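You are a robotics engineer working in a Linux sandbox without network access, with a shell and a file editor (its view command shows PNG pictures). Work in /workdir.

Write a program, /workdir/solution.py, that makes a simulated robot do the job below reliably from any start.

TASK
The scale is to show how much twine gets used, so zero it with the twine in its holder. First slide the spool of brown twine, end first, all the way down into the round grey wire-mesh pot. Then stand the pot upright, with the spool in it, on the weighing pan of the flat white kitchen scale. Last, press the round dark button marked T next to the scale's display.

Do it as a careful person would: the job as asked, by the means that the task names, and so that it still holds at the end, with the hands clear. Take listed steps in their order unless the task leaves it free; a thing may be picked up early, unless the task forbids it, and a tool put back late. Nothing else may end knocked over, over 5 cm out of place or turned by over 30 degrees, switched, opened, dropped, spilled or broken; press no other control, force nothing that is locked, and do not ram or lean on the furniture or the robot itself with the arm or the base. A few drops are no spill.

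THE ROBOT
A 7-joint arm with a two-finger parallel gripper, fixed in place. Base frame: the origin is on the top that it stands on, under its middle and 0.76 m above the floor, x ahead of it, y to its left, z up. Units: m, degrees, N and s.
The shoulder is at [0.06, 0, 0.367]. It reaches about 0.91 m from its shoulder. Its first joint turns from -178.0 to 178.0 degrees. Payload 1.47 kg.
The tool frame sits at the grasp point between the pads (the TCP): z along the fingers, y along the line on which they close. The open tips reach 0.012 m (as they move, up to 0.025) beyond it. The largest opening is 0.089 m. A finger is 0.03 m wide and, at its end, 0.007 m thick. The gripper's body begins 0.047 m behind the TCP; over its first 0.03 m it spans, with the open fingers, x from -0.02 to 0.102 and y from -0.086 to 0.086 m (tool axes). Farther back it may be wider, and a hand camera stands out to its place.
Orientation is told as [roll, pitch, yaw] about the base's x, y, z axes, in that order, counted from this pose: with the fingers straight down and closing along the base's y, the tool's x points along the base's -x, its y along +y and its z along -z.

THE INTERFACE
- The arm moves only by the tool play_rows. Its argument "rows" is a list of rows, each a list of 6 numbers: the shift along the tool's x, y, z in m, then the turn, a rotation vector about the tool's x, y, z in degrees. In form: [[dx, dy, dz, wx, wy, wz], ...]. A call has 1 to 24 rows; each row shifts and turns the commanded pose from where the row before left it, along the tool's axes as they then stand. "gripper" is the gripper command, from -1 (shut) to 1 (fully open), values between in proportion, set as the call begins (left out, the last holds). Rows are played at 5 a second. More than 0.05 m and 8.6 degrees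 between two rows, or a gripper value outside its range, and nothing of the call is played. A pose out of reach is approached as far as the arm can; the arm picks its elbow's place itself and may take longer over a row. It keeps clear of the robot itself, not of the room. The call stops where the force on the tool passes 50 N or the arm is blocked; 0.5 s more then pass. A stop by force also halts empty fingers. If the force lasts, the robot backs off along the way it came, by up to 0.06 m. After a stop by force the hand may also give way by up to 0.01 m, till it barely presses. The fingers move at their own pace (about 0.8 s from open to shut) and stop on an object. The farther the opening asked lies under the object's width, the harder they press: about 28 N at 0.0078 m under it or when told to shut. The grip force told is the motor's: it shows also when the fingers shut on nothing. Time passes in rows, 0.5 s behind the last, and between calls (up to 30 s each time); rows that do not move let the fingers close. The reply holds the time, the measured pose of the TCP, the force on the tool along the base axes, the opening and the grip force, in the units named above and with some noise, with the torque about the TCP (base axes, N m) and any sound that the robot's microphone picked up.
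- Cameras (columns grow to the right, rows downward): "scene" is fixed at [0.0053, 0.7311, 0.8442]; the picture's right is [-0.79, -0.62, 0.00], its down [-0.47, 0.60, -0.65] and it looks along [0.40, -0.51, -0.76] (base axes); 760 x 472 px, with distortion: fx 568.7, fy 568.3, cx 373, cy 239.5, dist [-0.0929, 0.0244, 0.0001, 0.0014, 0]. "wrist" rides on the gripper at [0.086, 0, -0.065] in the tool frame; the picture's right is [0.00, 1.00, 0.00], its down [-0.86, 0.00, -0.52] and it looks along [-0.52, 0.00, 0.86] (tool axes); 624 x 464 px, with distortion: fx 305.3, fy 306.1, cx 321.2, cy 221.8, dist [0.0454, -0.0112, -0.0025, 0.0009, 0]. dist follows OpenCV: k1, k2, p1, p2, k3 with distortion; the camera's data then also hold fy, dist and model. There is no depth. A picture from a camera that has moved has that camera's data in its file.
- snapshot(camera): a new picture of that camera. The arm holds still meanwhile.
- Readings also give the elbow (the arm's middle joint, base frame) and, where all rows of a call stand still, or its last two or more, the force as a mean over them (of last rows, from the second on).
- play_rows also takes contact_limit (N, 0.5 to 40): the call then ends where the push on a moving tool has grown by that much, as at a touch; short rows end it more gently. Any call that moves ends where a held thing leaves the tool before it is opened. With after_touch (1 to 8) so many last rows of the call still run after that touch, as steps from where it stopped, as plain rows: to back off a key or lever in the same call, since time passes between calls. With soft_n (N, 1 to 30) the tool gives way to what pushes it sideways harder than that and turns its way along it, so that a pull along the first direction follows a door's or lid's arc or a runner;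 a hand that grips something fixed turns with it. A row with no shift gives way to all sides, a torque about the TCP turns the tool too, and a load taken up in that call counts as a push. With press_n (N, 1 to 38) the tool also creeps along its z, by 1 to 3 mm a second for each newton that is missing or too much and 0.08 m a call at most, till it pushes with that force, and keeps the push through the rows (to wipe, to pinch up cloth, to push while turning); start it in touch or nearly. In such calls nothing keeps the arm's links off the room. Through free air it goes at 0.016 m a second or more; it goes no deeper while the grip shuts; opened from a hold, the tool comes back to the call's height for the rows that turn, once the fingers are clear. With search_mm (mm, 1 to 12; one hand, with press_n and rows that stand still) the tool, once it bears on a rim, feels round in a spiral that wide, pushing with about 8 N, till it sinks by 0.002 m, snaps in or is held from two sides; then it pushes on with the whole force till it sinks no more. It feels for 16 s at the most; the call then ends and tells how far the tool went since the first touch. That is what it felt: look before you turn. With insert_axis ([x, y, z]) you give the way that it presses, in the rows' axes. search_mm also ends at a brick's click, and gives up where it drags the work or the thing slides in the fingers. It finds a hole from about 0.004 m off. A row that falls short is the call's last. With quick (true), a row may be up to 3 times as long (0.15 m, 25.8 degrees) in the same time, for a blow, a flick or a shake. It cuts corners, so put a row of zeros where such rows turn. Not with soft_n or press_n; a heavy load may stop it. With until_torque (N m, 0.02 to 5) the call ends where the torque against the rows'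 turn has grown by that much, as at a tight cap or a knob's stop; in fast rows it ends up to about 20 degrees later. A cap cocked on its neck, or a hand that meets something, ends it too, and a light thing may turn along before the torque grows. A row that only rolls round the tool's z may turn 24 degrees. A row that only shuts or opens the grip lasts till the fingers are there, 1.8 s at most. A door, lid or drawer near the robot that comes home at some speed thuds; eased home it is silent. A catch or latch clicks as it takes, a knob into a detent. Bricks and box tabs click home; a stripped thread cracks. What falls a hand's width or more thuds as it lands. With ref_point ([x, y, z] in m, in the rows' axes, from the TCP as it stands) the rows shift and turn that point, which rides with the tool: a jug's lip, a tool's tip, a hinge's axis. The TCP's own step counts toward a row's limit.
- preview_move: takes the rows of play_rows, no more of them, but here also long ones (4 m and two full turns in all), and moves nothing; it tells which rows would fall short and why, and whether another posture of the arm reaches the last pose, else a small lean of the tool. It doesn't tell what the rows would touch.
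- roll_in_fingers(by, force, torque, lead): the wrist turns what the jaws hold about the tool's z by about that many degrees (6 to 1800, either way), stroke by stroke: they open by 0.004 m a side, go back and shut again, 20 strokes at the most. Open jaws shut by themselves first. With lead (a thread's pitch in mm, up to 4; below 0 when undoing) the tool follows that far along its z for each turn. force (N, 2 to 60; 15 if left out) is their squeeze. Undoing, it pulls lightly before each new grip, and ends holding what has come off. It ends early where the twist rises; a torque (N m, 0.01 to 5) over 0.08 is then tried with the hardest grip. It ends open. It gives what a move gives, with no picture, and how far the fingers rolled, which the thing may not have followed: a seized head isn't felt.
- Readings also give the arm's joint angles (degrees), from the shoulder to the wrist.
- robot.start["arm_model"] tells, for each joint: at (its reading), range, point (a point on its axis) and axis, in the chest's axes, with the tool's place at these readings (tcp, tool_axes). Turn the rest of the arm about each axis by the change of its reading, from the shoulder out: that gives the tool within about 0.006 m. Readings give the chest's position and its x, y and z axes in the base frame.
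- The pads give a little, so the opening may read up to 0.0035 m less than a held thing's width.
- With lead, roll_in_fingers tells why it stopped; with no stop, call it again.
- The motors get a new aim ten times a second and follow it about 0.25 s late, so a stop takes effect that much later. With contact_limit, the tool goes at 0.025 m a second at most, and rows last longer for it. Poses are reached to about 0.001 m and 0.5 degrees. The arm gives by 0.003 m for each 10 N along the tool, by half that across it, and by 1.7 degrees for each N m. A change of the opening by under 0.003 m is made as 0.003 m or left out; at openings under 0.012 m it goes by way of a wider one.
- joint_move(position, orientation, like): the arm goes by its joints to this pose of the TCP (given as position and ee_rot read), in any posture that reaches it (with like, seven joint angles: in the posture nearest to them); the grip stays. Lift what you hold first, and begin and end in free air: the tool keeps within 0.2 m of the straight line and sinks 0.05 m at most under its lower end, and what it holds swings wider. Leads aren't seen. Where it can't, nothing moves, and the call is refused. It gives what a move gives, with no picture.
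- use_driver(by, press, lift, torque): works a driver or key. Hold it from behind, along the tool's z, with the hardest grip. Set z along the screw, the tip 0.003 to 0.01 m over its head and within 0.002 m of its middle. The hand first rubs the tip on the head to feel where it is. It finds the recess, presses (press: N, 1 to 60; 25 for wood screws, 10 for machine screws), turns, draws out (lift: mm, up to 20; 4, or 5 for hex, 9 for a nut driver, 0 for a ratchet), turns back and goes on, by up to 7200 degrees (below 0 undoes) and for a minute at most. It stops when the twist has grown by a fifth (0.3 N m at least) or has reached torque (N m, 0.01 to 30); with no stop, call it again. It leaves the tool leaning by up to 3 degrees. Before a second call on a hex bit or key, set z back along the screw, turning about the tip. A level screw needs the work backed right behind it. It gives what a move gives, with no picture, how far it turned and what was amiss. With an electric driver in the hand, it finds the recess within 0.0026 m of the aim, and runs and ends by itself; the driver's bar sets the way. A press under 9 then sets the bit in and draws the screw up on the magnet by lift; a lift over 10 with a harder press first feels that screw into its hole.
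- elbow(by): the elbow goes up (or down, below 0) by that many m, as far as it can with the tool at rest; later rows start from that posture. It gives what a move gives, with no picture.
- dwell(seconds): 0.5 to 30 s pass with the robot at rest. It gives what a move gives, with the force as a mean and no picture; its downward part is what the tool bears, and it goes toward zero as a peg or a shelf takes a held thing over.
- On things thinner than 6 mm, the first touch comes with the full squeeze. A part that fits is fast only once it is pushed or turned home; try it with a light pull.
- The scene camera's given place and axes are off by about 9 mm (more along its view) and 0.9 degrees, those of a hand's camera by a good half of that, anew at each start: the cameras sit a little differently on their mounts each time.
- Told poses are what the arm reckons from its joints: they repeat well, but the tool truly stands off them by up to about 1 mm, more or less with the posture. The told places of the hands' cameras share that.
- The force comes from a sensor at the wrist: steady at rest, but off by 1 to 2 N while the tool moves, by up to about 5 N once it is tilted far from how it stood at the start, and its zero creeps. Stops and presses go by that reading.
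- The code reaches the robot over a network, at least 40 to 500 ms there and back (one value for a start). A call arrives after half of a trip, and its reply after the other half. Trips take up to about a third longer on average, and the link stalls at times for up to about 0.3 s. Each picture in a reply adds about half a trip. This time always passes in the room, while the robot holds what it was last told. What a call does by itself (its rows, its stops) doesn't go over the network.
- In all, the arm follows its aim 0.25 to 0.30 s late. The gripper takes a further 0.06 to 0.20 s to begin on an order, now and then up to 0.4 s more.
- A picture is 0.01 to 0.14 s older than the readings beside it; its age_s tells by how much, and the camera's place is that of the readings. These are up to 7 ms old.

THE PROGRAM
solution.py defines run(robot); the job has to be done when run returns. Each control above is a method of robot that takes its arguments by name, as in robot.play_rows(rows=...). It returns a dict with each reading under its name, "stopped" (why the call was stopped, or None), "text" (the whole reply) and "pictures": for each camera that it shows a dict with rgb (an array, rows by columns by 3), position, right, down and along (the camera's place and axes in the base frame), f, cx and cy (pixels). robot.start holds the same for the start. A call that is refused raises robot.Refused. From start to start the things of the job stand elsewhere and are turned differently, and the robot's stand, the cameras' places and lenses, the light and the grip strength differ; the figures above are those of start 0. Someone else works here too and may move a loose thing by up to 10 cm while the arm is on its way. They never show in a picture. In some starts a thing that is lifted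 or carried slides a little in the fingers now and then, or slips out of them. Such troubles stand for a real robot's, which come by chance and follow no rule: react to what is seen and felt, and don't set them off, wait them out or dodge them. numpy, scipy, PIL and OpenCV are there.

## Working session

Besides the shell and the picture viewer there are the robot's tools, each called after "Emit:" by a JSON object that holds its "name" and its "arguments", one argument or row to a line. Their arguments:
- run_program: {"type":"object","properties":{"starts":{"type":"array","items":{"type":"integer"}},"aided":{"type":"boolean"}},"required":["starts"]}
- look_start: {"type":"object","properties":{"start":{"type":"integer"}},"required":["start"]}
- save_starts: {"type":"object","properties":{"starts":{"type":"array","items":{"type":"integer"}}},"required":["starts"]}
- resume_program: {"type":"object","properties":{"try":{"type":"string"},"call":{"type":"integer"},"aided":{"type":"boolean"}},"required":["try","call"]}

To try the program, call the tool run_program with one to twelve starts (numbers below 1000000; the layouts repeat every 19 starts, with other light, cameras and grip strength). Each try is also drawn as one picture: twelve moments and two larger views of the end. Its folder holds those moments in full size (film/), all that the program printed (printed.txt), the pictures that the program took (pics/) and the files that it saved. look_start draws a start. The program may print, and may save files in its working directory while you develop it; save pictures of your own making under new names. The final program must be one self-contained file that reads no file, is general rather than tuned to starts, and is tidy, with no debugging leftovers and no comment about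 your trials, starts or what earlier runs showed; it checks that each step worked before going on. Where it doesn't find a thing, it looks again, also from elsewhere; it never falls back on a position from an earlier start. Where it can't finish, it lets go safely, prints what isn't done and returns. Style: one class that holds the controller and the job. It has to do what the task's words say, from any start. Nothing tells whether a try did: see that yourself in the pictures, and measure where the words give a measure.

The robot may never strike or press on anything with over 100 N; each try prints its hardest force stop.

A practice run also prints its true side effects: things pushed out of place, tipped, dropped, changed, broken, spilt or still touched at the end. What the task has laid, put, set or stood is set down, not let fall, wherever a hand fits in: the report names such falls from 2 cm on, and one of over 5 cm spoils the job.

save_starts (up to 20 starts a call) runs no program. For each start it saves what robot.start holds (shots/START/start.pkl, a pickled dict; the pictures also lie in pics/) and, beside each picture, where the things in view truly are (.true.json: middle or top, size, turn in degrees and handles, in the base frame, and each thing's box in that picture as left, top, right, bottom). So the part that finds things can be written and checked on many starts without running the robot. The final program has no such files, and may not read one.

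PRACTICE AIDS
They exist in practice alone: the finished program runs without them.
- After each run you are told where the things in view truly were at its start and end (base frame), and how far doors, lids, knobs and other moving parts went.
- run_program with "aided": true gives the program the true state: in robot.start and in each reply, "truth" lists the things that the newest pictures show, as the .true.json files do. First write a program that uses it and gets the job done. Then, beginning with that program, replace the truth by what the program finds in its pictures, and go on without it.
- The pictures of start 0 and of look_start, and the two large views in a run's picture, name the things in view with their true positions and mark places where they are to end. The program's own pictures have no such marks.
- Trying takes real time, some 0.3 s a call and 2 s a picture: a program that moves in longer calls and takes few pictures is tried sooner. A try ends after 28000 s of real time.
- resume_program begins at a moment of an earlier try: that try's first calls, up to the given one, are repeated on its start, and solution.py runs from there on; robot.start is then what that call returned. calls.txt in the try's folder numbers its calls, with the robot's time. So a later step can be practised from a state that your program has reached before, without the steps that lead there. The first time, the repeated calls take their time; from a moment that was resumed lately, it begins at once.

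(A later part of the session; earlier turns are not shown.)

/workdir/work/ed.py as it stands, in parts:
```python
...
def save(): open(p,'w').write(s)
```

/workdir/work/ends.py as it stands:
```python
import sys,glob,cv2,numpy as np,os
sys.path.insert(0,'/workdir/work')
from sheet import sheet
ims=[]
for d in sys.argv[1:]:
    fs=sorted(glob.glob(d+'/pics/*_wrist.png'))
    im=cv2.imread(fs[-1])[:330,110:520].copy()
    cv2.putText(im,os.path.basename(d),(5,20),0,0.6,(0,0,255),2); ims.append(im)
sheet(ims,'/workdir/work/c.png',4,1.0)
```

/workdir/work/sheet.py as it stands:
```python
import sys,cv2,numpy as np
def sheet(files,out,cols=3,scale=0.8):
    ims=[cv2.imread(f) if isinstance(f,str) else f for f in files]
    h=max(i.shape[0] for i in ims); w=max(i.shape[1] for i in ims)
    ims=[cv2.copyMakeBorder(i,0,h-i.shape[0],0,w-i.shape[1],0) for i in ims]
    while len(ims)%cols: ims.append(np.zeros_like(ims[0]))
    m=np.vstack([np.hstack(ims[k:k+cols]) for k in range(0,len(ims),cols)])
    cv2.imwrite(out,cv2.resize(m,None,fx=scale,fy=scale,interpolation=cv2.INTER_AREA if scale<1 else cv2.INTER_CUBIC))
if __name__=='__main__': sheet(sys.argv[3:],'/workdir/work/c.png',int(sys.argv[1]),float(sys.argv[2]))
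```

View /workdir/work/d.png

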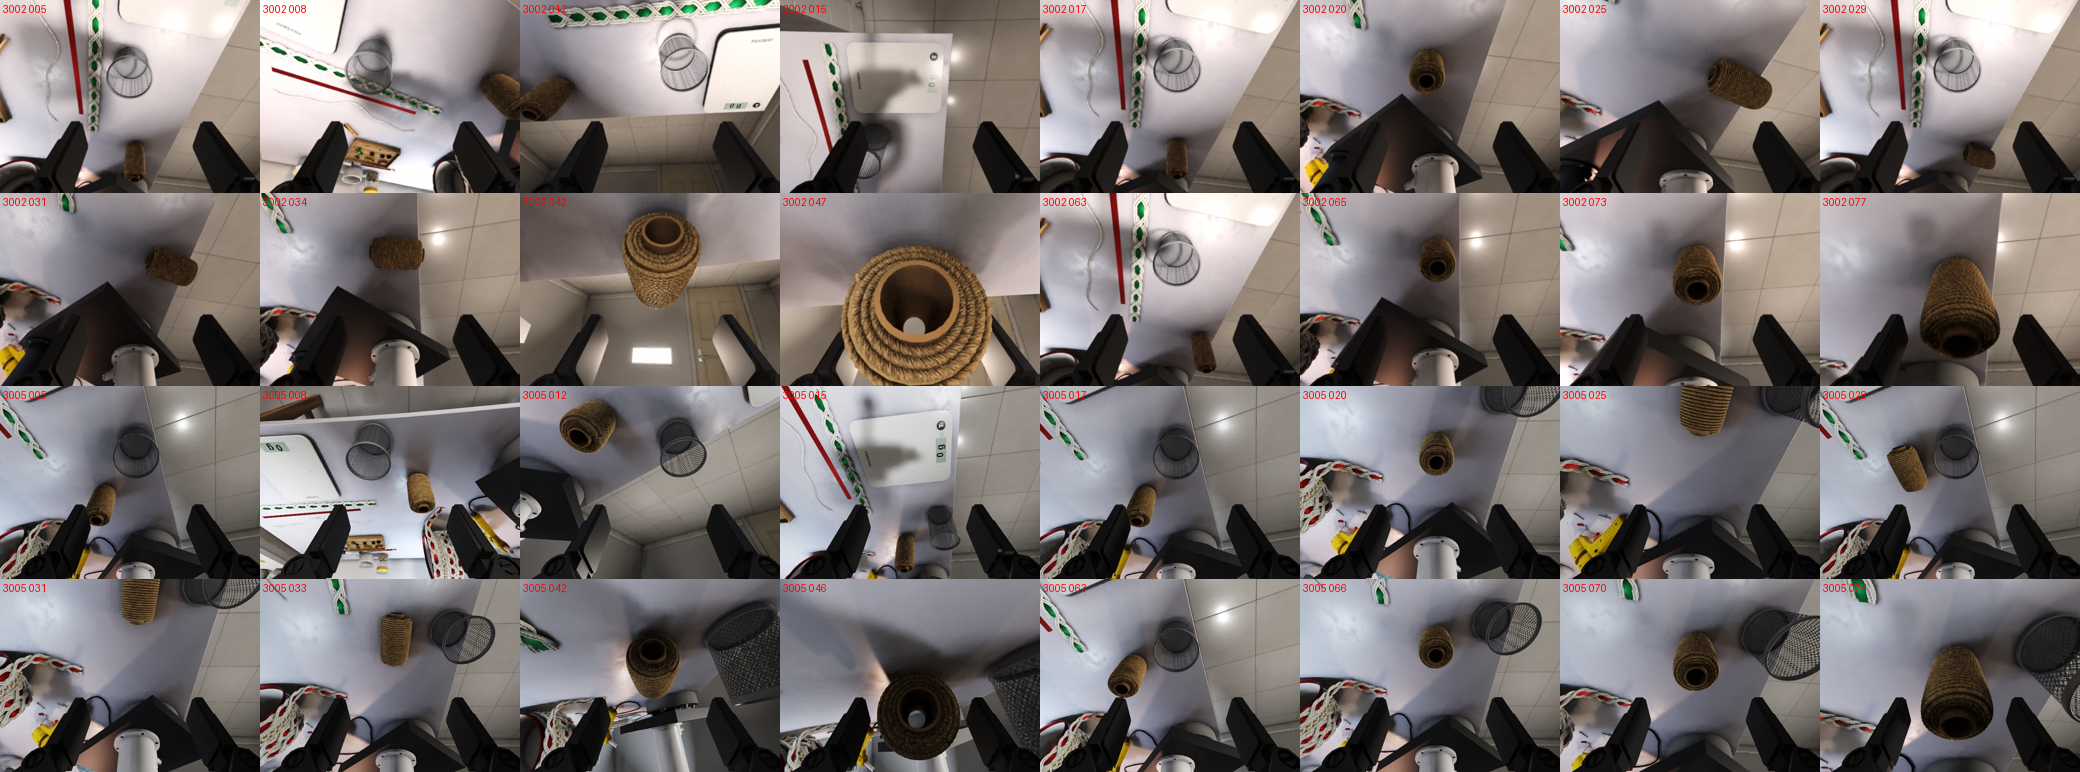

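Emit:
{"name": "run_program", "arguments": {
  "starts": [3012,3013,3014,3015,3016,3017,3018,3019,3020,3021,3022,3023]
}}

```text
start 3012: the program ran to its end; ended at 157 s after 85 calls; force stops 0; side effects: none; picture: runs/033_start3012/film.png
truly, at the start (base frame, m): cord spool middle [0.232, 0.017, 0.056], turned -49.0 degrees; pen pot middle [0.581, -0.011, 0.049], turned -95.0 degrees; kitchen scale pan top [0.805, 0.018, 0.018], turned 0.0 degrees; kitchen scale tare button middle [0.86, -0.086, 0.019], slid to -0.0 (shut 0.0, open 0.002)
truly, at the end (base frame, m): cord spool middle [0.801, 0.019, 0.078], turned -64.0 degrees; pen pot middle [0.805, 0.018, 0.067], turned -95.0 degrees; kitchen scale tare button middle [0.86, -0.086, 0.019], slid to -0.0 (shut 0.0, open 0.002); kitchen scale middle [0.805, 0.0, 0.009], turned 0.0 degrees; green and white spare braid middle [0.805, 0.155, 0.003], its own corners [[1.055, 0.141, 0.003], [1.055, 0.169, 0.003], [0.555, 0.169, 0.003], [0.555, 0.141, 0.003]], 100% lying open; length of red ribbon middle [0.82, 0.204, 0.0], its own corners [[1.02, 0.21, 0.0], [1.019, 0.223, 0.0], [0.62, 0.198, 0.0], [0.621, 0.185, 0.0]], 100% lying open; length of white cord middle [0.798, 0.27, 0.002]; clothes peg middle [0.783, 0.358, 0.005], turned 140.0 degrees; peg jaw middle [0.784, 0.366, 0.005], turned to -0.0 degrees (shut 0.0, open 14.0)
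truly, parts that move: kitchen scale tare button slides from 0 (shut) to 2 (open) mm: -0 at the start, -0 to -0 on the way, -0 at the end; loaded glue stick slides from 0 (shut) to 100 (open) mm: 0 at the start, 0 to 0 on the way, 0 at the end; glue gun trigger turns from 0 (shut) to 22 (open) degrees: -0 at the start, -0 to -0 on the way, -0 at the end; glue gun switch slides from 0 (shut) to 7 (open) mm: 7 at the start, 7 to 7 on the way, 7 at the end; wire stand turns from 0 (shut) to 70 (open) degrees: -0 at the start, -0 to -0 on the way, -0 at the end; peg jaw turns from 0 (shut) to 14 (open) degrees: -0 at the start, -0 to -0 on the way, -0 at the end; peg jaw turns from 0 (shut) to 14 (open) degrees: -0 at the start, -0 to -0 on the way, -0 at the end; peg jaw turns from 0 (shut) to 14 (open) degrees: -0 at the start, -0 to -0 on the way, -0 at the end
Done: the spool is in the pot, the pot is on the pan, and the scale is zeroed.

start 3013: the program ran to its end; ended at 118 s after 69 calls; force stops 0; side effects: none; picture: runs/033_start3013/film.png
truly, at the start (base frame, m): cord spool middle [0.343, -0.159, 0.056], turned 158.0 degrees; pen pot middle [0.155, -0.264, 0.049], turned 100.0 degrees; kitchen scale pan top [0.519, -0.493, 0.018], turned -45.0 degrees; kitchen scale tare button middle [0.484, -0.605, 0.019], slid to -0.0 (shut 0.0, open 0.002); kitchen scale middle [0.506, -0.505, 0.009], turned -45.0 degrees
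truly, at the end (base frame, m): cord spool middle [0.521, -0.492, 0.078], turned 141.0 degrees; pen pot middle [0.519, -0.492, 0.067], turned 122.0 degrees; kitchen scale tare button middle [0.484, -0.605, 0.019], slid to -0.0 (shut 0.0, open 0.002); kitchen scale middle [0.506, -0.505, 0.009], turned -45.0 degrees; green and white spare braid middle [0.644, -0.424, 0.003], its own corners [[0.811, -0.611, 0.003], [0.83, -0.591, 0.003], [0.477, -0.237, 0.003], [0.457, -0.257, 0.003]], 100% lying open; length of red ribbon middle [0.689, -0.4, 0.0], its own corners [[0.834, -0.537, 0.0], [0.843, -0.527, 0.0], [0.543, -0.263, 0.0], [0.535, -0.272, 0.0]], 100% lying open; length of white cord middle [0.72, -0.338, 0.002]; clothes peg middle [0.772, -0.265, 0.005], turned 95.0 degrees; peg jaw middle [0.778, -0.26, 0.005], turned to -0.0 degrees (shut 0.0, open 14.0)
truly, parts that move: kitchen scale tare button slides from 0 (shut) to 2 (open) mm: -0 at the start, -0 to -0 on the way, -0 at the end; loaded glue stick slides from 0 (shut) to 100 (open) mm: 0 at the start, 0 to 0 on the way, 0 at the end; glue gun trigger turns from 0 (shut) to 22 (open) degrees: -0 at the start, -0 to -0 on the way, -0 at the end; glue gun switch slides from 0 (shut) to 7 (open) mm: 7 at the start, 7 to 7 on the way, 7 at the end; feed collar slides from 0 (shut) to 6 (open) mm: -0 at the start, -0 to -0 on the way, -0 at the end; wire stand turns from 0 (shut) to 70 (open) degrees: -0 at the start, -0 to -0 on the way, -0 at the end; peg jaw turns from 0 (shut) to 14 (open) degrees: -0 at the start, -0 to -0 on the way, -0 at the end; peg jaw turns from 0 (shut) to 14 (open) degrees: -0 at the start, -0 to -0 on the way, -0 at the end
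Done: the spool is in the pot, the pot is on the pan, and the scale is zeroed.

start 3014: the program ran to its end; ended at 123 s after 72 calls; force stops 0; side effects: none; picture: runs/033_start3014/film.png
truly, at the start (base frame, m): cord spool middle [0.424, 0.309, 0.056], turned -80.0 degrees; pen pot middle [0.26, 0.344, 0.049], turned 42.0 degrees; kitchen scale pan top [0.547, 0.572, 0.018], turned 45.0 degrees; kitchen scale tare button middle [0.659, 0.537, 0.019], slid to -0.0 (shut 0.0, open 0.002); flat-back pearl middle [-0.018, 0.586, 0.006], turned 45.0 degrees; flat-back pearl middle [0.001, 0.622, 0.006], turned 45.0 degrees; flat-back pearl middle [0.038, 0.638, 0.006], turned 45.0 degrees; ribbon rose middle [-0.051, 0.603, 0.01], turned 139.0 degrees; ribbon rose middle [-0.037, 0.629, 0.01], turned 152.0 degrees; flat-back pearl middle [0.046, 0.661, 0.006], turned 45.0 degrees; red and white braid middle [-0.153, 0.359, 0.087], its own corners [[-0.073, 0.212, 0.003], [-0.047, 0.223, 0.003], [-0.204, 0.44, 0.03], [-0.223, 0.419, 0.029]], 63% lying open; ribbon rose middle [-0.006, 0.663, 0.01], turned 78.0 degrees; flat-back pearl middle [0.078, 0.676, 0.006], turned 45.0 degrees; trim tray middle [-0.01, 0.661, 0.009], turned 45.0 degrees; clothes peg middle [0.16, 0.666, 0.005], turned -175.0 degrees; peg jaw middle [0.155, 0.672, 0.005], turned to -0.0 degrees (shut 0.0, open 14.0)
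truly, at the end (base frame, m): cord spool middle [0.546, 0.567, 0.078], turned -70.0 degrees; pen pot middle [0.545, 0.57, 0.067], turned 33.0 degrees; kitchen scale tare button middle [0.659, 0.537, 0.019], slid to -0.0 (shut 0.0, open 0.002); kitchen scale middle [0.559, 0.559, 0.009], turned 45.0 degrees; green and white spare braid middle [0.318, 0.537, 0.003], its own corners [[0.505, 0.704, 0.003], [0.485, 0.724, 0.003], [0.132, 0.37, 0.003], [0.151, 0.351, 0.003]], 100% lying open; length of red ribbon middle [0.294, 0.583, 0.0], its own corners [[0.432, 0.728, 0.0], [0.422, 0.737, 0.0], [0.157, 0.437, 0.0], [0.167, 0.428, 0.0]], 100% lying open; length of white cord middle [0.232, 0.614, 0.002]
truly, parts that move: kitchen scale tare button slides from 0 (shut) to 2 (open) mm: -0 at the start, -0 to -0 on the way, -0 at the end; peg jaw turns from 0 (shut) to 14 (open) degrees: -0 at the start, -0 to -0 on the way, -0 at the end; peg jaw turns from 0 (shut) to 14 (open) degrees: -0 at the start, -0 to -0 on the way, -0 at the end; peg jaw turns from 0 (shut) to 14 (open) degrees: -0 at the start, -0 to -0 on the way, -0 at the end
Done: the spool is in the pot, the pot is on the pan, and the scale is zeroed.

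start 3015: the program ran to its end; ended at 246 s after 121 calls; force stops 0; side effects: none; picture: runs/033_start3015/film.png
truly, at the start (base frame, m): cord spool middle [0.258, 0.06, 0.056], turned 165.0 degrees; pen pot middle [0.323, 0.16, 0.049], turned 47.0 degrees; kitchen scale pan top [0.544, 0.498, 0.018], turned 45.0 degrees; kitchen scale tare button middle [0.656, 0.464, 0.019], slid to -0.0 (shut 0.0, open 0.002); kitchen scale middle [0.557, 0.486, 0.009], turned 45.0 degrees
truly, at the end (base frame, m): cord spool middle [0.548, 0.496, 0.078], turned -112.0 degrees; pen pot middle [0.546, 0.498, 0.067], turned 51.0 degrees; kitchen scale pan top [0.544, 0.498, 0.018], turned 45.0 degrees; kitchen scale tare button middle [0.656, 0.464, 0.019], slid to -0.0 (shut 0.0, open 0.002); kitchen scale middle [0.557, 0.486, 0.009], turned 45.0 degrees; green and white spare braid middle [0.53, 0.679, 0.003], its own corners [[0.717, 0.846, 0.003], [0.697, 0.865, 0.003], [0.344, 0.512, 0.003], [0.364, 0.492, 0.003]], 100% lying open; length of red ribbon middle [0.506, 0.724, 0.0], its own corners [[0.644, 0.869, 0.0], [0.634, 0.878, 0.0], [0.369, 0.579, 0.0], [0.379, 0.57, 0.0]], 100% lying open; length of white cord middle [0.444, 0.755, 0.002]; clothes peg middle [0.372, 0.807, 0.005], turned -175.0 degrees; peg jaw middle [0.367, 0.813, 0.005], turned to -0.0 degrees (shut 0.0, open 14.0)
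truly, parts that move: kitchen scale tare button slides from 0 (shut) to 2 (open) mm: -0 at the start, -0 to -0 on the way, -0 at the end; loaded glue stick slides from 0 (shut) to 100 (open) mm: 0 at the start, 0 to 0 on the way, 0 at the end; glue gun switch slides from 0 (shut) to 7 (open) mm: 7 at the start, 7 to 7 on the way, 7 at the end; wire stand turns from 0 (shut) to 70 (open) degrees: -0 at the start, -0 to -0 on the way, -0 at the end; glue gun trigger turns from 0 (shut) to 22 (open) degrees: -0 at the start, -0 to -0 on the way, -0 at the end; peg jaw turns from 0 (shut) to 14 (open) degrees: -0 at the start, -0 to -0 on the way, -0 at the end; peg jaw turns from 0 (shut) to 14 (open) degrees: -0 at the start, -0 to -0 on the way, -0 at the end; peg jaw turns from 0 (shut) to 14 (open) degrees: -0 at the start, -0 to -0 on the way, -0 at the end
Done: the spool is in the pot, the pot is on the pan, and the scale is zeroed.

start 3016: the program ran to its end; ended at 147 s after 84 calls; force stops 0; side effects: none; picture: runs/033_start3016/film.png
truly, at the start (base frame, m): cord spool middle [0.195, 0.195, 0.056], turned 77.0 degrees; pen pot middle [0.354, 0.424, 0.049], turned 4.0 degrees; kitchen scale pan top [0.55, 0.575, 0.018], turned 45.0 degrees; kitchen scale tare button middle [0.663, 0.541, 0.019], slid to -0.0 (shut 0.0, open 0.002); green and white spare braid middle [0.318, 0.537, 0.003], its own corners [[0.505, 0.704, 0.003], [0.485, 0.724, 0.003], [0.132, 0.37, 0.003], [0.151, 0.351, 0.003]], 100% lying open; length of red ribbon middle [0.294, 0.583, 0.0], its own corners [[0.432, 0.728, 0.0], [0.422, 0.737, 0.0], [0.157, 0.437, 0.0], [0.167, 0.428, 0.0]], 100% lying open; length of white cord middle [0.232, 0.614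, 0.002]; kitchen scale middle [0.563, 0.563, 0.009], turned 45.0 degrees; clothes peg middle [0.16, 0.666, 0.005], turned -175.0 degrees
truly, at the end (base frame, m): cord spool middle [0.549, 0.573, 0.078], turned 67.0 degrees; pen pot middle [0.551, 0.575, 0.067], turned -5.0 degrees; kitchen scale tare button middle [0.663, 0.541, 0.019], slid to -0.0 (shut 0.0, open 0.002); kitchen scale middle [0.563, 0.563, 0.009], turned 45.0 degrees; green and white spare braid middle [0.318, 0.537, 0.003], its own corners [[0.505, 0.704, 0.003], [0.485, 0.724, 0.003], [0.132, 0.37, 0.003], [0.151, 0.351, 0.003]], 100% lying open; length of red ribbon middle [0.294, 0.583, 0.0], its own corners [[0.432, 0.728, 0.0], [0.422, 0.737, 0.0], [0.157, 0.437, 0.0], [0.167, 0.428, 0.0]], 100% lying open; length of white cord middle [0.232, 0.614, 0.002]
truly, parts that move: kitchen scale tare button slides from 0 (shut) to 2 (open) mm: -0 at the start, -0 to -0 on the way, -0 at the end; peg jaw turns from 0 (shut) to 14 (open) degrees: -0 at the start, -0 to -0 on the way, -0 at the end; loaded glue stick slides from 0 (shut) to 100 (open) mm: 0 at the start, 0 to 0 on the way, 0 at the end
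Done: the spool is in the pot, the pot is on the pan, and the scale is zeroed.

start 3017: the program ran to its end; ended at 122 s after 71 calls; force stops 0; side effects: none; picture: runs/033_start3017/film.png
truly, at the start (base frame, m): cord spool middle [0.151, -0.214, 0.056], turned 60.0 degrees; pen pot middle [0.455, -0.394, 0.049], turned -159.0 degrees; kitchen scale pan top [0.566, -0.541, 0.018], turned -45.0 degrees; kitchen scale tare button middle [0.532, -0.653, 0.019], slid to -0.0 (shut 0.0, open 0.002); red and white braid middle [0.571, -0.059, 0.087], its own corners [[0.424, -0.139, 0.003], [0.435, -0.165, 0.003], [0.652, -0.008, 0.03], [0.631, 0.01, 0.029]], 63% lying open; unfinished rope basket middle [0.571, -0.01, 0.089], turned 137.0 degrees; loaded glue stick middle [0.353, 0.026, 0.113], slid to 0.0 (shut 0.0, open 0.1); glue gun middle [0.384, 0.047, 0.066], turned -45.0 degrees; cord offcut middle [0.452, 0.054, 0.003], turned -45.0 degrees; cord offcut middle [0.408, 0.006, 0.002], turned -45.0 degrees; ribbon scrap middle [0.431, 0.092, 0.0], its own corners [[0.42, 0.09, 0.0], [0.429, 0.081, 0.0], [0.443, 0.095, 0.0], [0.433, 0.104, 0.0]], 100% lying open; cord offcut middle [0.417, 0.089, 0.002], turned -45.0 degrees; wire stand middle [0.393, 0.11, 0.005], turned to -0.0 degrees (shut 0.0, open 70.0); ribbon rose middle [0.815, -0.161, 0.01], turned 49.0 degrees; flat-back pearl middle [0.798, -0.194, 0.006], turned -45.0 degrees; ribbon rose middle [0.841, -0.175, 0.01], turned 62.0 degrees
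truly, at the end (base frame, m): cord spool middle [0.565, -0.541, 0.078], turned 88.0 degrees; pen pot middle [0.568, -0.543, 0.067], turned -157.0 degrees; kitchen scale pan top [0.566, -0.541, 0.018], turned -45.0 degrees; kitchen scale tare button middle [0.532, -0.653, 0.019], slid to -0.0 (shut 0.0, open 0.002); kitchen scale middle [0.554, -0.554, 0.009], turned -45.0 degrees; green and white spare braid middle [0.75, -0.53, 0.003], its own corners [[0.916, -0.717, 0.003], [0.936, -0.697, 0.003], [0.583, -0.344, 0.003], [0.563, -0.363, 0.003]], 100% lying open; length of red ribbon middle [0.795, -0.506, 0.0], its own corners [[0.94, -0.644, 0.0], [0.949, -0.634, 0.0], [0.649, -0.369, 0.0], [0.641, -0.379, 0.0]], 100% lying open; length of white cord middle [0.826, -0.444, 0.002]; clothes peg middle [0.878, -0.372, 0.005], turned 95.0 degrees; peg jaw middle [0.884, -0.366, 0.005], turned to -0.0 degrees (shut 0.0, open 14.0)
truly, parts that move: kitchen scale tare button slides from 0 (shut) to 2 (open) mm: -0 at the start, -0 to -0 on the way, -0 at the end; loaded glue stick slides from 0 (shut) to 100 (open) mm: 0 at the start, 0 to 0 on the way, 0 at the end; wire stand turns from 0 (shut) to 70 (open) degrees: -0 at the start, -0 to -0 on the way, -0 at the end; glue gun switch slides from 0 (shut) to 7 (open) mm: 7 at the start, 7 to 7 on the way, 7 at the end; glue gun trigger turns from 0 (shut) to 22 (open) degrees: -0 at the start, -0 to -0 on the way, -0 at the end; peg jaw turns from 0 (shut) to 14 (open) degrees: -0 at the start, -0 to -0 on the way, -0 at the end; peg jaw turns from 0 (shut) to 14 (open) degrees: -0 at the start, -0 to -0 on the way, -0 at the end; peg jaw turns from 0 (shut) to 14 (open) degrees: -0 at the start, -0 to -0 on the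 way, -0 at the end
Done: the spool is in the pot, the pot is on the pan, and the scale is zeroed.

start 3018: the program ran to its end; ended at 121 s after 67 calls; force stops 0; side effects: none; picture: runs/033_start3018/film.png
truly, at the start (base frame, m): cord spool middle [0.021, 0.567, 0.056], turned -1.0 degrees; pen pot middle [0.064, 0.284, 0.049], turned -20.0 degrees; kitchen scale pan top [-0.018, 0.735, 0.018], turned 90.0 degrees; kitchen scale tare button middle [0.086, 0.79, 0.019], slid to -0.0 (shut 0.0, open 0.002); green and white spare braid middle [-0.155, 0.605, 0.003], its own corners [[-0.141, 0.855, 0.003], [-0.169, 0.855, 0.003], [-0.169, 0.355, 0.003], [-0.141, 0.355, 0.003]], 100% lying open; length of red ribbon middle [-0.204, 0.62, 0.0], its own corners [[-0.21, 0.82, 0.0], [-0.223, 0.819, 0.0], [-0.199, 0.42, 0.0], [-0.185, 0.421, 0.0]], 100% lying open; kitchen scale middle [0.0, 0.735, 0.009], turned 90.0 degrees; length of white cord middle [-0.27, 0.598, 0.002]
truly, at the end (base frame, m): cord spool middle [-0.018, 0.737, 0.078], turned -25.0 degrees; pen pot middle [-0.018, 0.735, 0.067], turned -44.0 degrees; kitchen scale pan top [-0.018, 0.735, 0.018], turned 90.0 degrees; kitchen scale tare button middle [0.086, 0.79, 0.019], slid to -0.0 (shut 0.0, open 0.002); kitchen scale middle [0.0, 0.735, 0.009], turned 90.0 degrees; green and white spare braid middle [-0.155, 0.605, 0.003], its own corners [[-0.141, 0.855, 0.003], [-0.169, 0.855, 0.003], [-0.169, 0.355, 0.003], [-0.141, 0.355, 0.003]], 100% lying open; length of red ribbon middle [-0.204, 0.62, 0.0], its own corners [[-0.21, 0.82, 0.0], [-0.223, 0.819, 0.0], [-0.199, 0.42, 0.0], [-0.185, 0.421, 0.0]], 100% lying open; length of white cord middle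 [-0.27, 0.598, 0.002]; clothes peg middle [-0.358, 0.583, 0.005], turned -130.0 degrees; peg jaw middle [-0.366, 0.584, 0.005], turned to -0.0 degrees (shut 0.0, open 14.0)
truly, parts that move: kitchen scale tare button slides from 0 (shut) to 2 (open) mm: -0 at the start, -0 to -0 on the way, -0 at the end; loaded glue stick slides from 0 (shut) to 100 (open) mm: 0 at the start, 0 to 0 on the way, 0 at the end; peg jaw turns from 0 (shut) to 14 (open) degrees: -0 at the start, -0 to -0 on the way, -0 at the end; peg jaw turns from 0 (shut) to 14 (open) degrees: -0 at the start, -0 to -0 on the way, -0 at the end; peg jaw turns from 0 (shut) to 14 (open) degrees: -0 at the start, -0 to -0 on the way, -0 at the end
Done: the spool is in the pot, the pot is on the pan, and the scale is zeroed.

start 3019: the program ran to its end; ended at 141 s after 85 calls; force stops 0; side effects: none; picture: runs/033_start3019/film.png
truly, at the start (base frame, m): cord spool middle [0.494, 0.098, 0.056], turned -171.0 degrees; pen pot middle [0.374, 0.063, 0.049], turned -172.0 degrees; kitchen scale pan top [0.792, -0.032, 0.018], turned 0.0 degrees; kitchen scale tare button middle [0.847, -0.136, 0.019], slid to -0.0 (shut 0.0, open 0.002); loaded glue stick middle [0.181, 0.218, 0.113], slid to 0.0 (shut 0.0, open 0.1); glue gun switch middle [0.203, 0.224, 0.079], slid to 0.007 (shut 0.0, open 0.007); unfinished rope basket middle [0.361, 0.347, 0.089], turned -178.0 degrees; feed collar middle [0.162, 0.264, 0.081], slid to -0.0 (shut 0.0, open 0.006); red and white braid middle [0.395, 0.312, 0.087], its own corners [[0.349, 0.152, 0.003], [0.375, 0.141, 0.003], [0.417, 0.405, 0.03], [0.389, 0.404, 0.029]], 63% lying open; glue gun middle [0.188, 0.255, 0.066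], turned 0.0 degrees; glue gun trigger middle [0.187, 0.245, 0.045], turned to -0.0 degrees (shut 0.0, open 22.0); cord offcut middle [0.234, 0.242, 0.002], turned 0.0 degrees; cord offcut middle [0.232, 0.229, 0.002], turned 0.0 degrees; cord offcut middle [0.231, 0.307, 0.003], turned 0.0 degrees; cord offcut middle [0.182, 0.308, 0.002], turned 0.0 degrees; ribbon scrap middle [0.189, 0.32, 0.0], its own corners [[0.183, 0.311, 0.0], [0.196, 0.311, 0.0], [0.196, 0.33, 0.0], [0.183, 0.33, 0.0]], 100% lying open
truly, at the end (base frame, m): cord spool middle [0.791, -0.033, 0.078], turned -163.0 degrees; pen pot middle [0.79, -0.033, 0.067], turned -167.0 degrees; kitchen scale pan top [0.792, -0.032, 0.018], turned 0.0 degrees; kitchen scale tare button middle [0.847, -0.136, 0.019], slid to -0.0 (shut 0.0, open 0.002); kitchen scale middle [0.792, -0.05, 0.009], turned 0.0 degrees; green and white spare braid middle [0.855, 0.105, 0.003], its own corners [[1.105, 0.091, 0.003], [1.105, 0.119, 0.003], [0.605, 0.119, 0.003], [0.605, 0.091, 0.003]], 100% lying open; length of red ribbon middle [0.87, 0.154, 0.0], its own corners [[1.07, 0.16, 0.0], [1.069, 0.173, 0.0], [0.67, 0.148, 0.0], [0.671, 0.135, 0.0]], 100% lying open; length of white cord middle [0.848, 0.22, 0.002]
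truly, parts that move: kitchen scale tare button slides from 0 (shut) to 2 (open) mm: -0 at the start, -0 to -0 on the way, -0 at the end; loaded glue stick slides from 0 (shut) to 100 (open) mm: 0 at the start, 0 to 0 on the way, 0 at the end; glue gun switch slides from 0 (shut) to 7 (open) mm: 7 at the start, 7 to 7 on the way, 7 at the end; feed collar slides from 0 (shut) to 6 (open) mm: -0 at the start, -0 to -0 on the way, -0 at the end; glue gun trigger turns from 0 (shut) to 22 (open) degrees: -0 at the start, -0 to -0 on the way, -0 at the end; wire stand turns from 0 (shut) to 70 (open) degrees: -0 at the start, -0 to -0 on the way, -0 at the end
Done: the spool is in the pot, the pot is on the pan, and the scale is zeroed.

start 3020: the program ran to its end; ended at 161 s after 91 calls; force stops 0; side effects: none; picture: runs/033_start3020/film.png
truly, at the start (base frame, m): cord spool middle [-0.004, -0.184, 0.056], turned -72.0 degrees; pen pot middle [0.209, 0.14, 0.049], turned 143.0 degrees; kitchen scale pan top [0.41, 0.226, 0.018], turned 45.0 degrees; kitchen scale tare button middle [0.523, 0.192, 0.019], slid to -0.0 (shut 0.0, open 0.002); kitchen scale middle [0.423, 0.213, 0.009], turned 45.0 degrees
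truly, at the end (base frame, m): cord spool middle [0.413, 0.227, 0.078], turned 98.0 degrees; pen pot middle [0.412, 0.229, 0.067], turned 138.0 degrees; kitchen scale tare button middle [0.523, 0.192, 0.019], slid to -0.0 (shut 0.0, open 0.002); kitchen scale middle [0.423, 0.213, 0.009], turned 45.0 degrees; green and white spare braid middle [0.248, 0.325, 0.003], its own corners [[0.434, 0.492, 0.003], [0.414, 0.512, 0.003], [0.061, 0.158, 0.003], [0.081, 0.139, 0.003]], 100% lying open; length of red ribbon middle [0.224, 0.37, 0.0], its own corners [[0.361, 0.516, 0.0], [0.351, 0.525, 0.0], [0.086, 0.225, 0.0], [0.096, 0.216, 0.0]], 100% lying open; length of white cord middle [0.162, 0.402, 0.002]
truly, parts that move: kitchen scale tare button slides from 0 (shut) to 2 (open) mm: -0 at the start, -0 to -0 on the way, -0 at the end; peg jaw turns from 0 (shut) to 14 (open) degrees: -0 at the start, -0 to -0 on the way, -0 at the end; peg jaw turns from 0 (shut) to 14 (open) degrees: -0 at the start, -0 to -0 on the way, -0 at the end; peg jaw turns from 0 (shut) to 14 (open) degrees: -0 at the start, -0 to -0 on the way, -0 at the end; peg jaw turns from 0 (shut) to 14 (open) degrees: -0 at the start, -0 to -0 on the way, -0 at the end; loaded glue stick slides from 0 (shut) to 100 (open) mm: 0 at the start, 0 to 0 on the way, 0 at the end; glue gun trigger turns from 0 (shut) to 22 (open) degrees: -0 at the start, -0 to -0 on the way, -0 at the end; feed collar slides from 0 (shut) to 6 (open) mm: -0 at the start, -0 to -0 on the way, -0 at the end
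Done: the spool is in the pot, the pot is on the pan, and the scale is zeroed.

start 3021: the program ran to its end; ended at 152 s after 70 calls; force stops 0; side effects: none; picture: runs/033_start3021/film.png
truly, at the start (base frame, m): cord spool middle [0.212, 0.221, 0.056], turned -154.0 degrees; pen pot middle [0.379, 0.479, 0.049], turned 74.0 degrees; kitchen scale pan top [0.535, 0.56, 0.018], turned 45.0 degrees; kitchen scale tare button middle [0.647, 0.525, 0.019], slid to -0.0 (shut 0.0, open 0.002); kitchen scale middle [0.547, 0.547, 0.009], turned 45.0 degrees; green and white spare braid middle [0.318, 0.537, 0.003], its own corners [[0.505, 0.704, 0.003], [0.485, 0.724, 0.003], [0.132, 0.37, 0.003], [0.151, 0.351, 0.003]], 100% lying open
truly, at the end (base frame, m): cord spool middle [0.533, 0.559, 0.078], turned -167.0 degrees; pen pot middle [0.534, 0.559, 0.067], turned 64.0 degrees; kitchen scale tare button middle [0.647, 0.525, 0.019], slid to -0.0 (shut 0.0, open 0.002); kitchen scale middle [0.547, 0.547, 0.009], turned 45.0 degrees; green and white spare braid middle [0.318, 0.537, 0.003], its own corners [[0.505, 0.704, 0.003], [0.485, 0.724, 0.003], [0.132, 0.37, 0.003], [0.151, 0.351, 0.003]], 100% lying open; length of red ribbon middle [0.294, 0.583, 0.0], its own corners [[0.432, 0.728, 0.0], [0.422, 0.737, 0.0], [0.157, 0.437, 0.0], [0.167, 0.428, 0.0]], 100% lying open; length of white cord middle [0.232, 0.614, 0.002]; clothes peg middle [0.16, 0.666, 0.005], turned -175.0 degrees
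truly, parts that move: kitchen scale tare button slides from 0 (shut) to 2 (open) mm: -0 at the start, -0 to -0 on the way, -0 at the end; peg jaw turns from 0 (shut) to 14 (open) degrees: -0 at the start, -0 to -0 on the way, -0 at the end; peg jaw turns from 0 (shut) to 14 (open) degrees: -0 at the start, -0 to -0 on the way, -0 at the end; peg jaw turns from 0 (shut) to 14 (open) degrees: -0 at the start, -0 to -0 on the way, -0 at the end; peg jaw turns from 0 (shut) to 14 (open) degrees: -0 at the start, -0 to -0 on the way, -0 at the end
Done: the spool is in the pot, the pot is on the pan, and the scale is zeroed.

start 3022: the program ran to its end; ended at 144 s after 84 calls; force stops 0; side effects: none; picture: runs/033_start3022/film.png
truly, at the start (base frame, m): cord spool middle [0.313, -0.209, 0.056], turned 173.0 degrees; pen pot middle [0.429, -0.324, 0.049], turned -62.0 degrees; kitchen scale pan top [0.513, -0.487, 0.018], turned -45.0 degrees; kitchen scale tare button middle [0.478, -0.599, 0.019], slid to -0.0 (shut 0.0, open 0.002); green and white spare braid middle [0.467, -0.247, 0.003], its own corners [[0.634, -0.434, 0.003], [0.654, -0.414, 0.003], [0.3, -0.061, 0.003], [0.28, -0.08, 0.003]], 100% lying open; kitchen scale middle [0.5, -0.5, 0.009], turned -45.0 degrees
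truly, at the end (base frame, m): cord spool middle [0.512, -0.487, 0.078], turned 173.0 degrees; pen pot middle [0.514, -0.487, 0.067], turned -66.0 degrees; kitchen scale tare button middle [0.478, -0.599, 0.019], slid to -0.0 (shut 0.0, open 0.002); kitchen scale middle [0.5, -0.5, 0.009], turned -45.0 degrees; green and white spare braid middle [0.467, -0.247, 0.003], its own corners [[0.634, -0.434, 0.003], [0.654, -0.414, 0.003], [0.3, -0.061, 0.003], [0.28, -0.08, 0.003]], 100% lying open; length of red ribbon middle [0.512, -0.223, 0.0], its own corners [[0.658, -0.361, 0.0], [0.666, -0.351, 0.0], [0.367, -0.086, 0.0], [0.358, -0.096, 0.0]], 100% lying open; length of white cord middle [0.543, -0.161, 0.002]
truly, parts that move: kitchen scale tare button slides from 0 (shut) to 2 (open) mm: -0 at the start, -0 to -0 on the way, -0 at the end; peg jaw turns from 0 (shut) to 14 (open) degrees: -0 at the start, -0 to -0 on the way, -0 at the end; peg jaw turns from 0 (shut) to 14 (open) degrees: -0 at the start, -0 to -0 on the way, -0 at the end; peg jaw turns from 0 (shut) to 14 (open) degrees: -0 at the start, -0 to -0 on the way, -0 at the end; peg jaw turns from 0 (shut) to 14 (open) degrees: -0 at the start, -0 to -0 on the way, -0 at the end
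Done: the spool is in the pot, the pot is on the pan, and the scale is zeroed.

start 3023: the program ran to its end; ended at 136 s after 70 calls; force stops 0; side effects: none; picture: runs/033_start3023/film.png
truly, at the start (base frame, m): cord spool middle [0.34, -0.078, 0.056], turned -141.0 degrees; pen pot middle [0.405, 0.034, 0.049], turned -115.0 degrees; kitchen scale pan top [0.669, 0.018, 0.018], turned 0.0 degrees; kitchen scale tare button middle [0.724, -0.086, 0.019], slid to -0.0 (shut 0.0, open 0.002); flat-back pearl middle [0.378, 0.424, 0.006], turned 0.0 degrees; flat-back pearl middle [0.302, 0.427, 0.006], turned 0.0 degrees; flat-back pearl middle [0.34, 0.439, 0.006], turned 0.0 degrees; flat-back pearl middle [0.4, 0.435, 0.006], turned 0.0 degrees; flat-back pearl middle [0.433, 0.423, 0.006], turned 0.0 degrees; clothes peg middle [0.483, 0.358, 0.005], turned 140.0 degrees; ribbon rose middle [0.318, 0.471, 0.01], turned 107.0 degrees; ribbon rose middle [0.29, 0.463, 0.01], turned 94.0 degrees; ribbon rose middle [0.364, 0.473, 0.01], turned 33.0 degrees; peg jaw middle [0.484, 0.366, 0.005], turned to -0.0 degrees (shut 0.0, open 14.0); trim tray middle [0.36, 0.475, 0.009], turned 0.0 degrees; ribbon bow middle [0.423, 0.479, 0.008], turned 115.0 degrees
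truly, at the end (base frame, m): cord spool middle [0.667, 0.018, 0.078], turned -124.0 degrees; pen pot middle [0.669, 0.019, 0.067], turned -124.0 degrees; kitchen scale pan top [0.669, 0.018, 0.018], turned 0.0 degrees; kitchen scale tare button middle [0.724, -0.086, 0.019], slid to -0.0 (shut 0.0, open 0.002); kitchen scale middle [0.669, 0.0, 0.009], turned 0.0 degrees; green and white spare braid middle [0.505, 0.155, 0.003], its own corners [[0.755, 0.141, 0.003], [0.755, 0.169, 0.003], [0.255, 0.169, 0.003], [0.255, 0.141, 0.003]], 100% lying open; length of red ribbon middle [0.52, 0.204, 0.0], its own corners [[0.72, 0.21, 0.0], [0.719, 0.223, 0.0], [0.32, 0.198, 0.0], [0.321, 0.185, 0.0]], 100% lying open; length of white cord middle [0.498, 0.27, 0.002]
truly, parts that move: kitchen scale tare button slides from 0 (shut) to 2 (open) mm: -0 at the start, -0 to -0 on the way, -0 at the end; peg jaw turns from 0 (shut) to 14 (open) degrees: -0 at the start, -0 to -0 on the way, -0 at the end; peg jaw turns from 0 (shut) to 14 (open) degrees: -0 at the start, -0 to -0 on the way, -0 at the end; peg jaw turns from 0 (shut) to 14 (open) degrees: -0 at the start, -0 to -0 on the way, -0 at the end
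Done: the spool is in the pot, the pot is on the pan, and the scale is zeroed.
```

```bash
cd /workdir; python3 work/ends.py runs/033_*; for d in runs/031_* runs/033_*; do echo "$d slips $(grep -c dwell $d/calls.txt) calls $(wc -l < $d/calls.txt) :: $(tail -1 $d/printed.txt | cut -c1-200)"; done
python3 - <<'E'
from PIL import Image, ImageDraw
import glob
rows=[]
for r in ('033_start3015','033_start3020'):
    fs=sorted(glob.glob(f'/workdir/runs/{r}/pics/*_wrist.png'))
    rows.append(fs[4:28])
W,H=240,178
im=Image.new('RGB',(W*8,H*6))
for k,fs in enumerate(rows):
    for i,f in enumerate(fs):
        t=Image.open(f).convert('RGB').resize((W,H))
        ImageDraw.Draw(t).text((3,3),f.split('/')[3][-4:]+' '+f.split('/')[-1][:3],fill=(255,0,0))
        im.paste(t,((i%8)*W,(3*k+i//8)*H))
im.save('/workdir/work/d.png')
E
```

```text
runs/031_start3000 slips 0 calls 69 :: Done: the spool is in the pot, the pot is on the pan, and the scale is zeroed.
runs/031_start3001 slips 0 calls 79 :: Done: the spool is in the pot, the pot is on the pan, and the scale is zeroed.
runs/031_start3002 slips 0 calls 108 :: Done: the spool is in the pot, the pot is on the pan, and the scale is zeroed.
runs/031_start3003 slips 0 calls 68 :: Done: the spool is in the pot, the pot is on the pan, and the scale is zeroed.
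runs/031_start3004 slips 0 calls 67 :: Done: the spool is in the pot, the pot is on the pan, and the scale is zeroed.
runs/031_start3005 slips 0 calls 102 :: Done: the spool is in the pot, the pot is on the pan, and the scale is zeroed.
runs/031_start3006 slips 5 calls 158 :: Done: the spool is in the pot, the pot is on the pan, and the scale is zeroed.
runs/031_start3007 slips 2 calls 141 :: Stopped, because the spool is nowhere to be seen. Not done: put the spool into the pot; stand the pot on the pan; zero the scale.
runs/031_start3008 slips 0 calls 67 :: Done: the spool is in the pot, the pot is on the pan, and the scale is zeroed.
runs/031_start3009 slips 1 calls 87 :: Done: the spool is in the pot, the pot is on the pan, and the scale is zeroed.
runs/031_start3010 slips 0 calls 68 :: Done: the spool is in the pot, the pot is on the pan, and the scale is zeroed.
runs/031_start3011 slips 0 calls 71 :: Done: the spool is in the pot, the pot is on the pan, and the scale is zeroed.
runs/033_start3012 slips 1 calls 85 :: Done: the spool is in the pot, the pot is on the pan, and the scale is zeroed.
runs/033_start3013 slips 0 calls 69 :: Done: the spool is in the pot, the pot is on the pan, and the scale is zeroed.
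runs/033_start3014 slips 0 calls 72 :: Done: the spool is in the pot, the pot is on the pan, and the scale is zeroed.
runs/033_start3015 slips 0 calls 121 :: Done: the spool is in the pot, the pot is on the pan, and the scale is zeroed.
runs/033_start3016 slips 1 calls 84 :: Done: the spool is in the pot, the pot is on the pan, and the scale is zeroed.
runs/033_start3017 slips 0 calls 71 :: Done: the spool is in the pot, the pot is on the pan, and the scale is zeroed.
runs/033_start3018 slips 0 calls 67 :: Done: the spool is in the pot, the pot is on the pan, and the scale is zeroed.
runs/033_start3019 slips 1 calls 85 :: Done: the spool is in the pot, the pot is on the pan, and the scale is zeroed.
runs/033_start3020 slips 1 calls 91 :: Done: the spool is in the pot, the pot is on the pan, and the scale is zeroed.
runs/033_start3021 slips 0 calls 70 :: Done: the spool is in the pot, the pot is on the pan, and the scale is zeroed.
runs/033_start3022 slips 1 calls 84 :: Done: the spool is in the pot, the pot is on the pan, and the scale is zeroed.
runs/033_start3023 slips 0 calls 70 :: Done: the spool is in the pot, the pot is on the pan, and the scale is zeroed.
```

View /workdir/work/c.png

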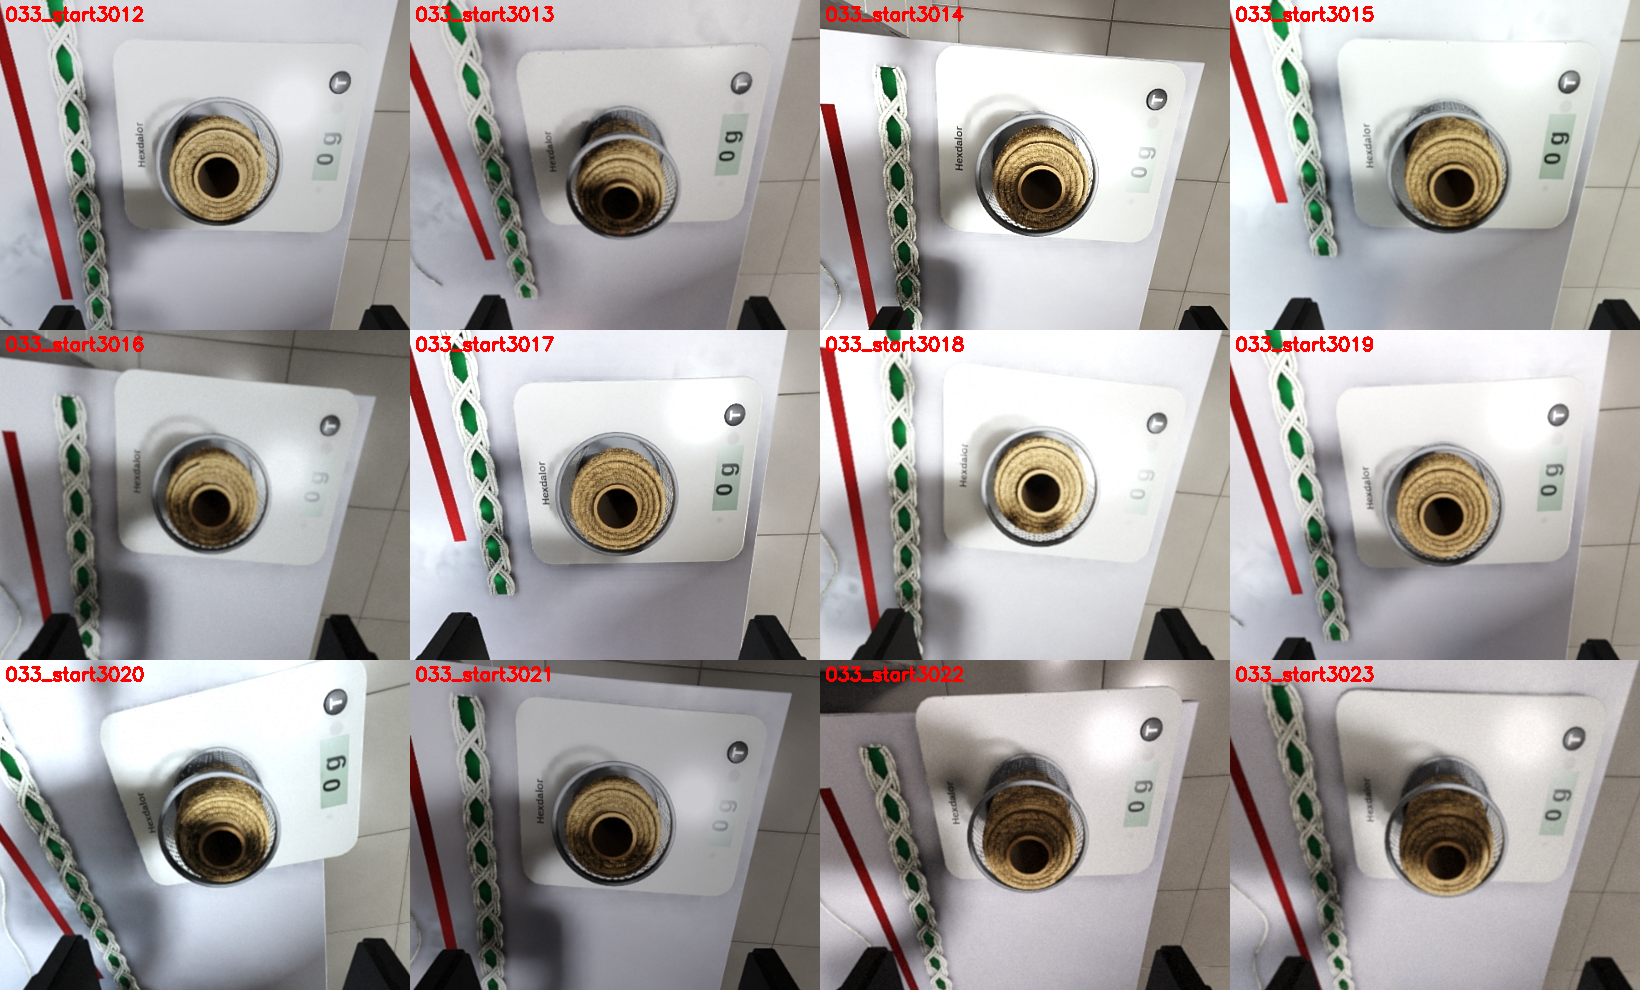

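View /workdir/work/d.png

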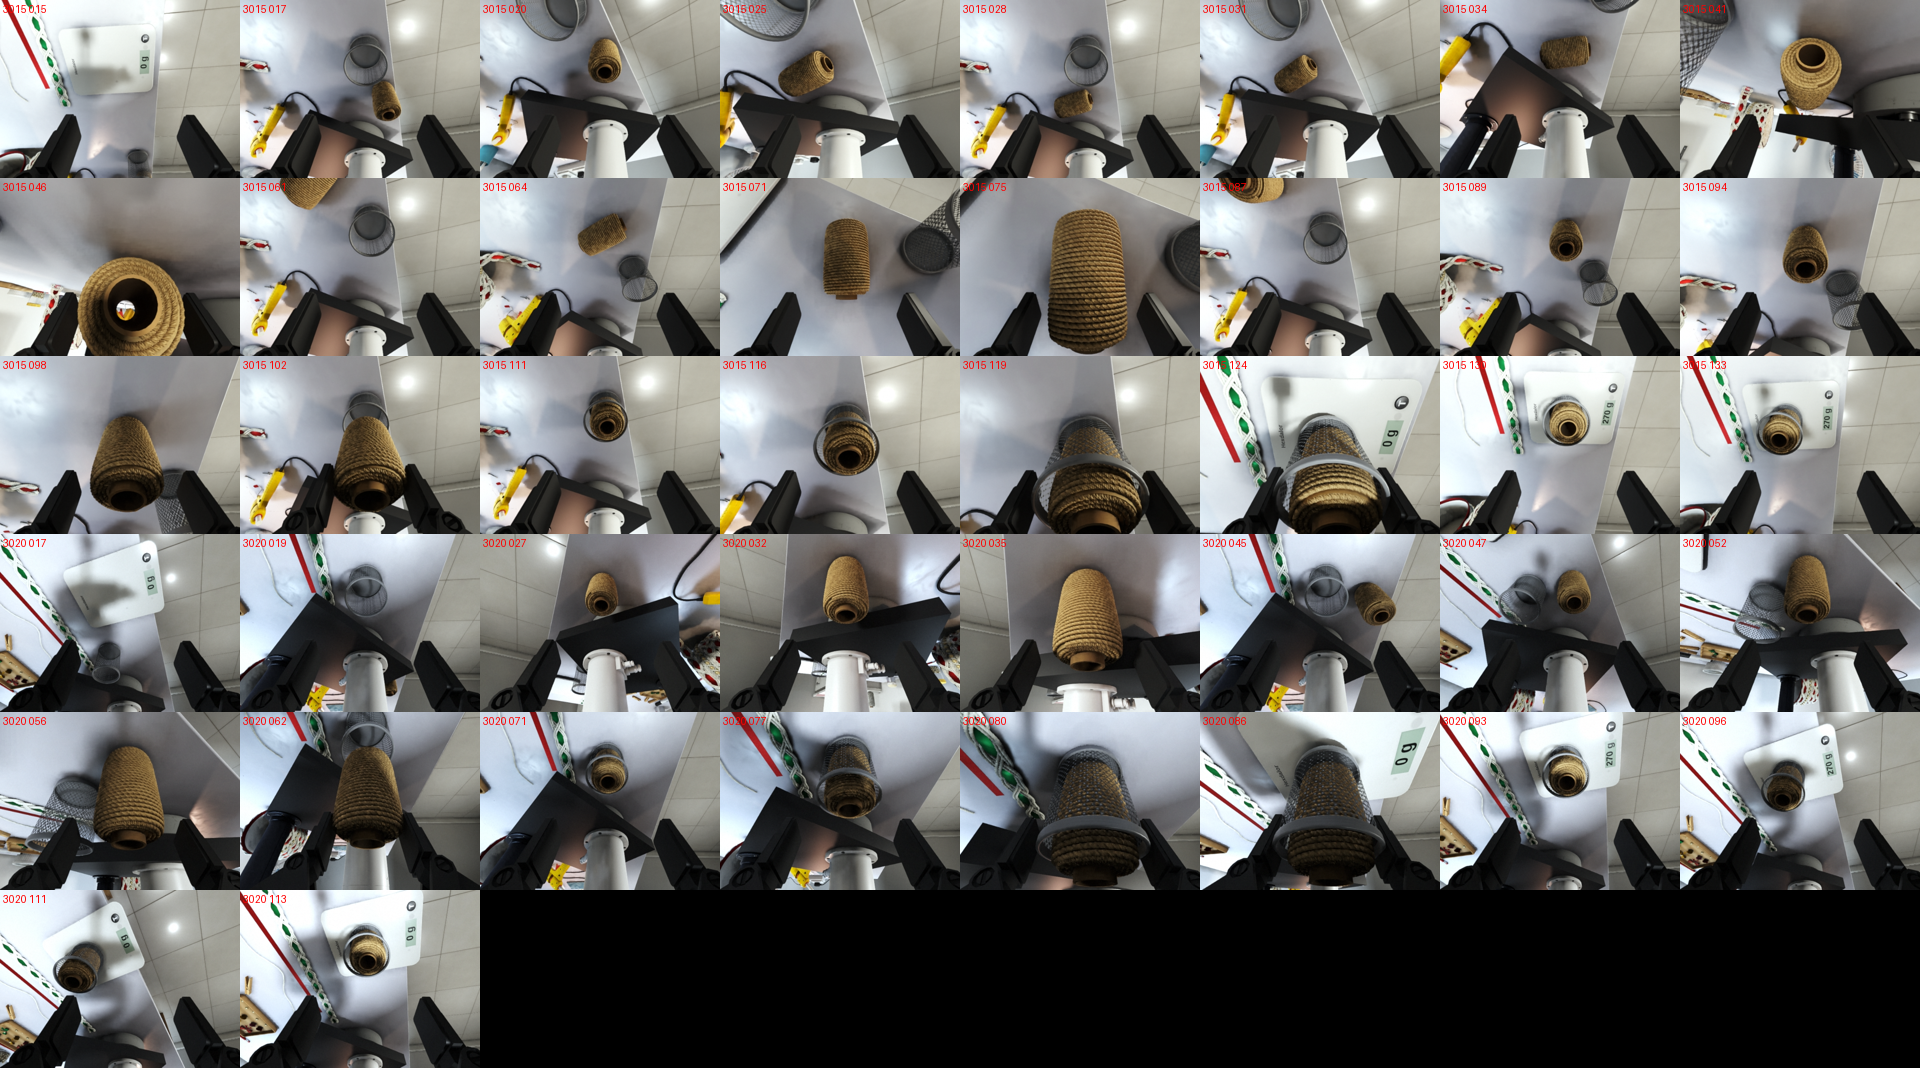

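```bash
cd /workdir; cmp solution.py runs/033_start3023/solution.py && echo "final file is the tested one"; python3 -m py_compile solution.py && echo compiles; grep -nE "truth|open\(|imwrite|imread|pickle|\.save\(|import os" solution.py || echo "no files, no truth"; grep -c "^class " solution.py
```

```text
final file is the tested one
compiles
no files, no truth
1
```

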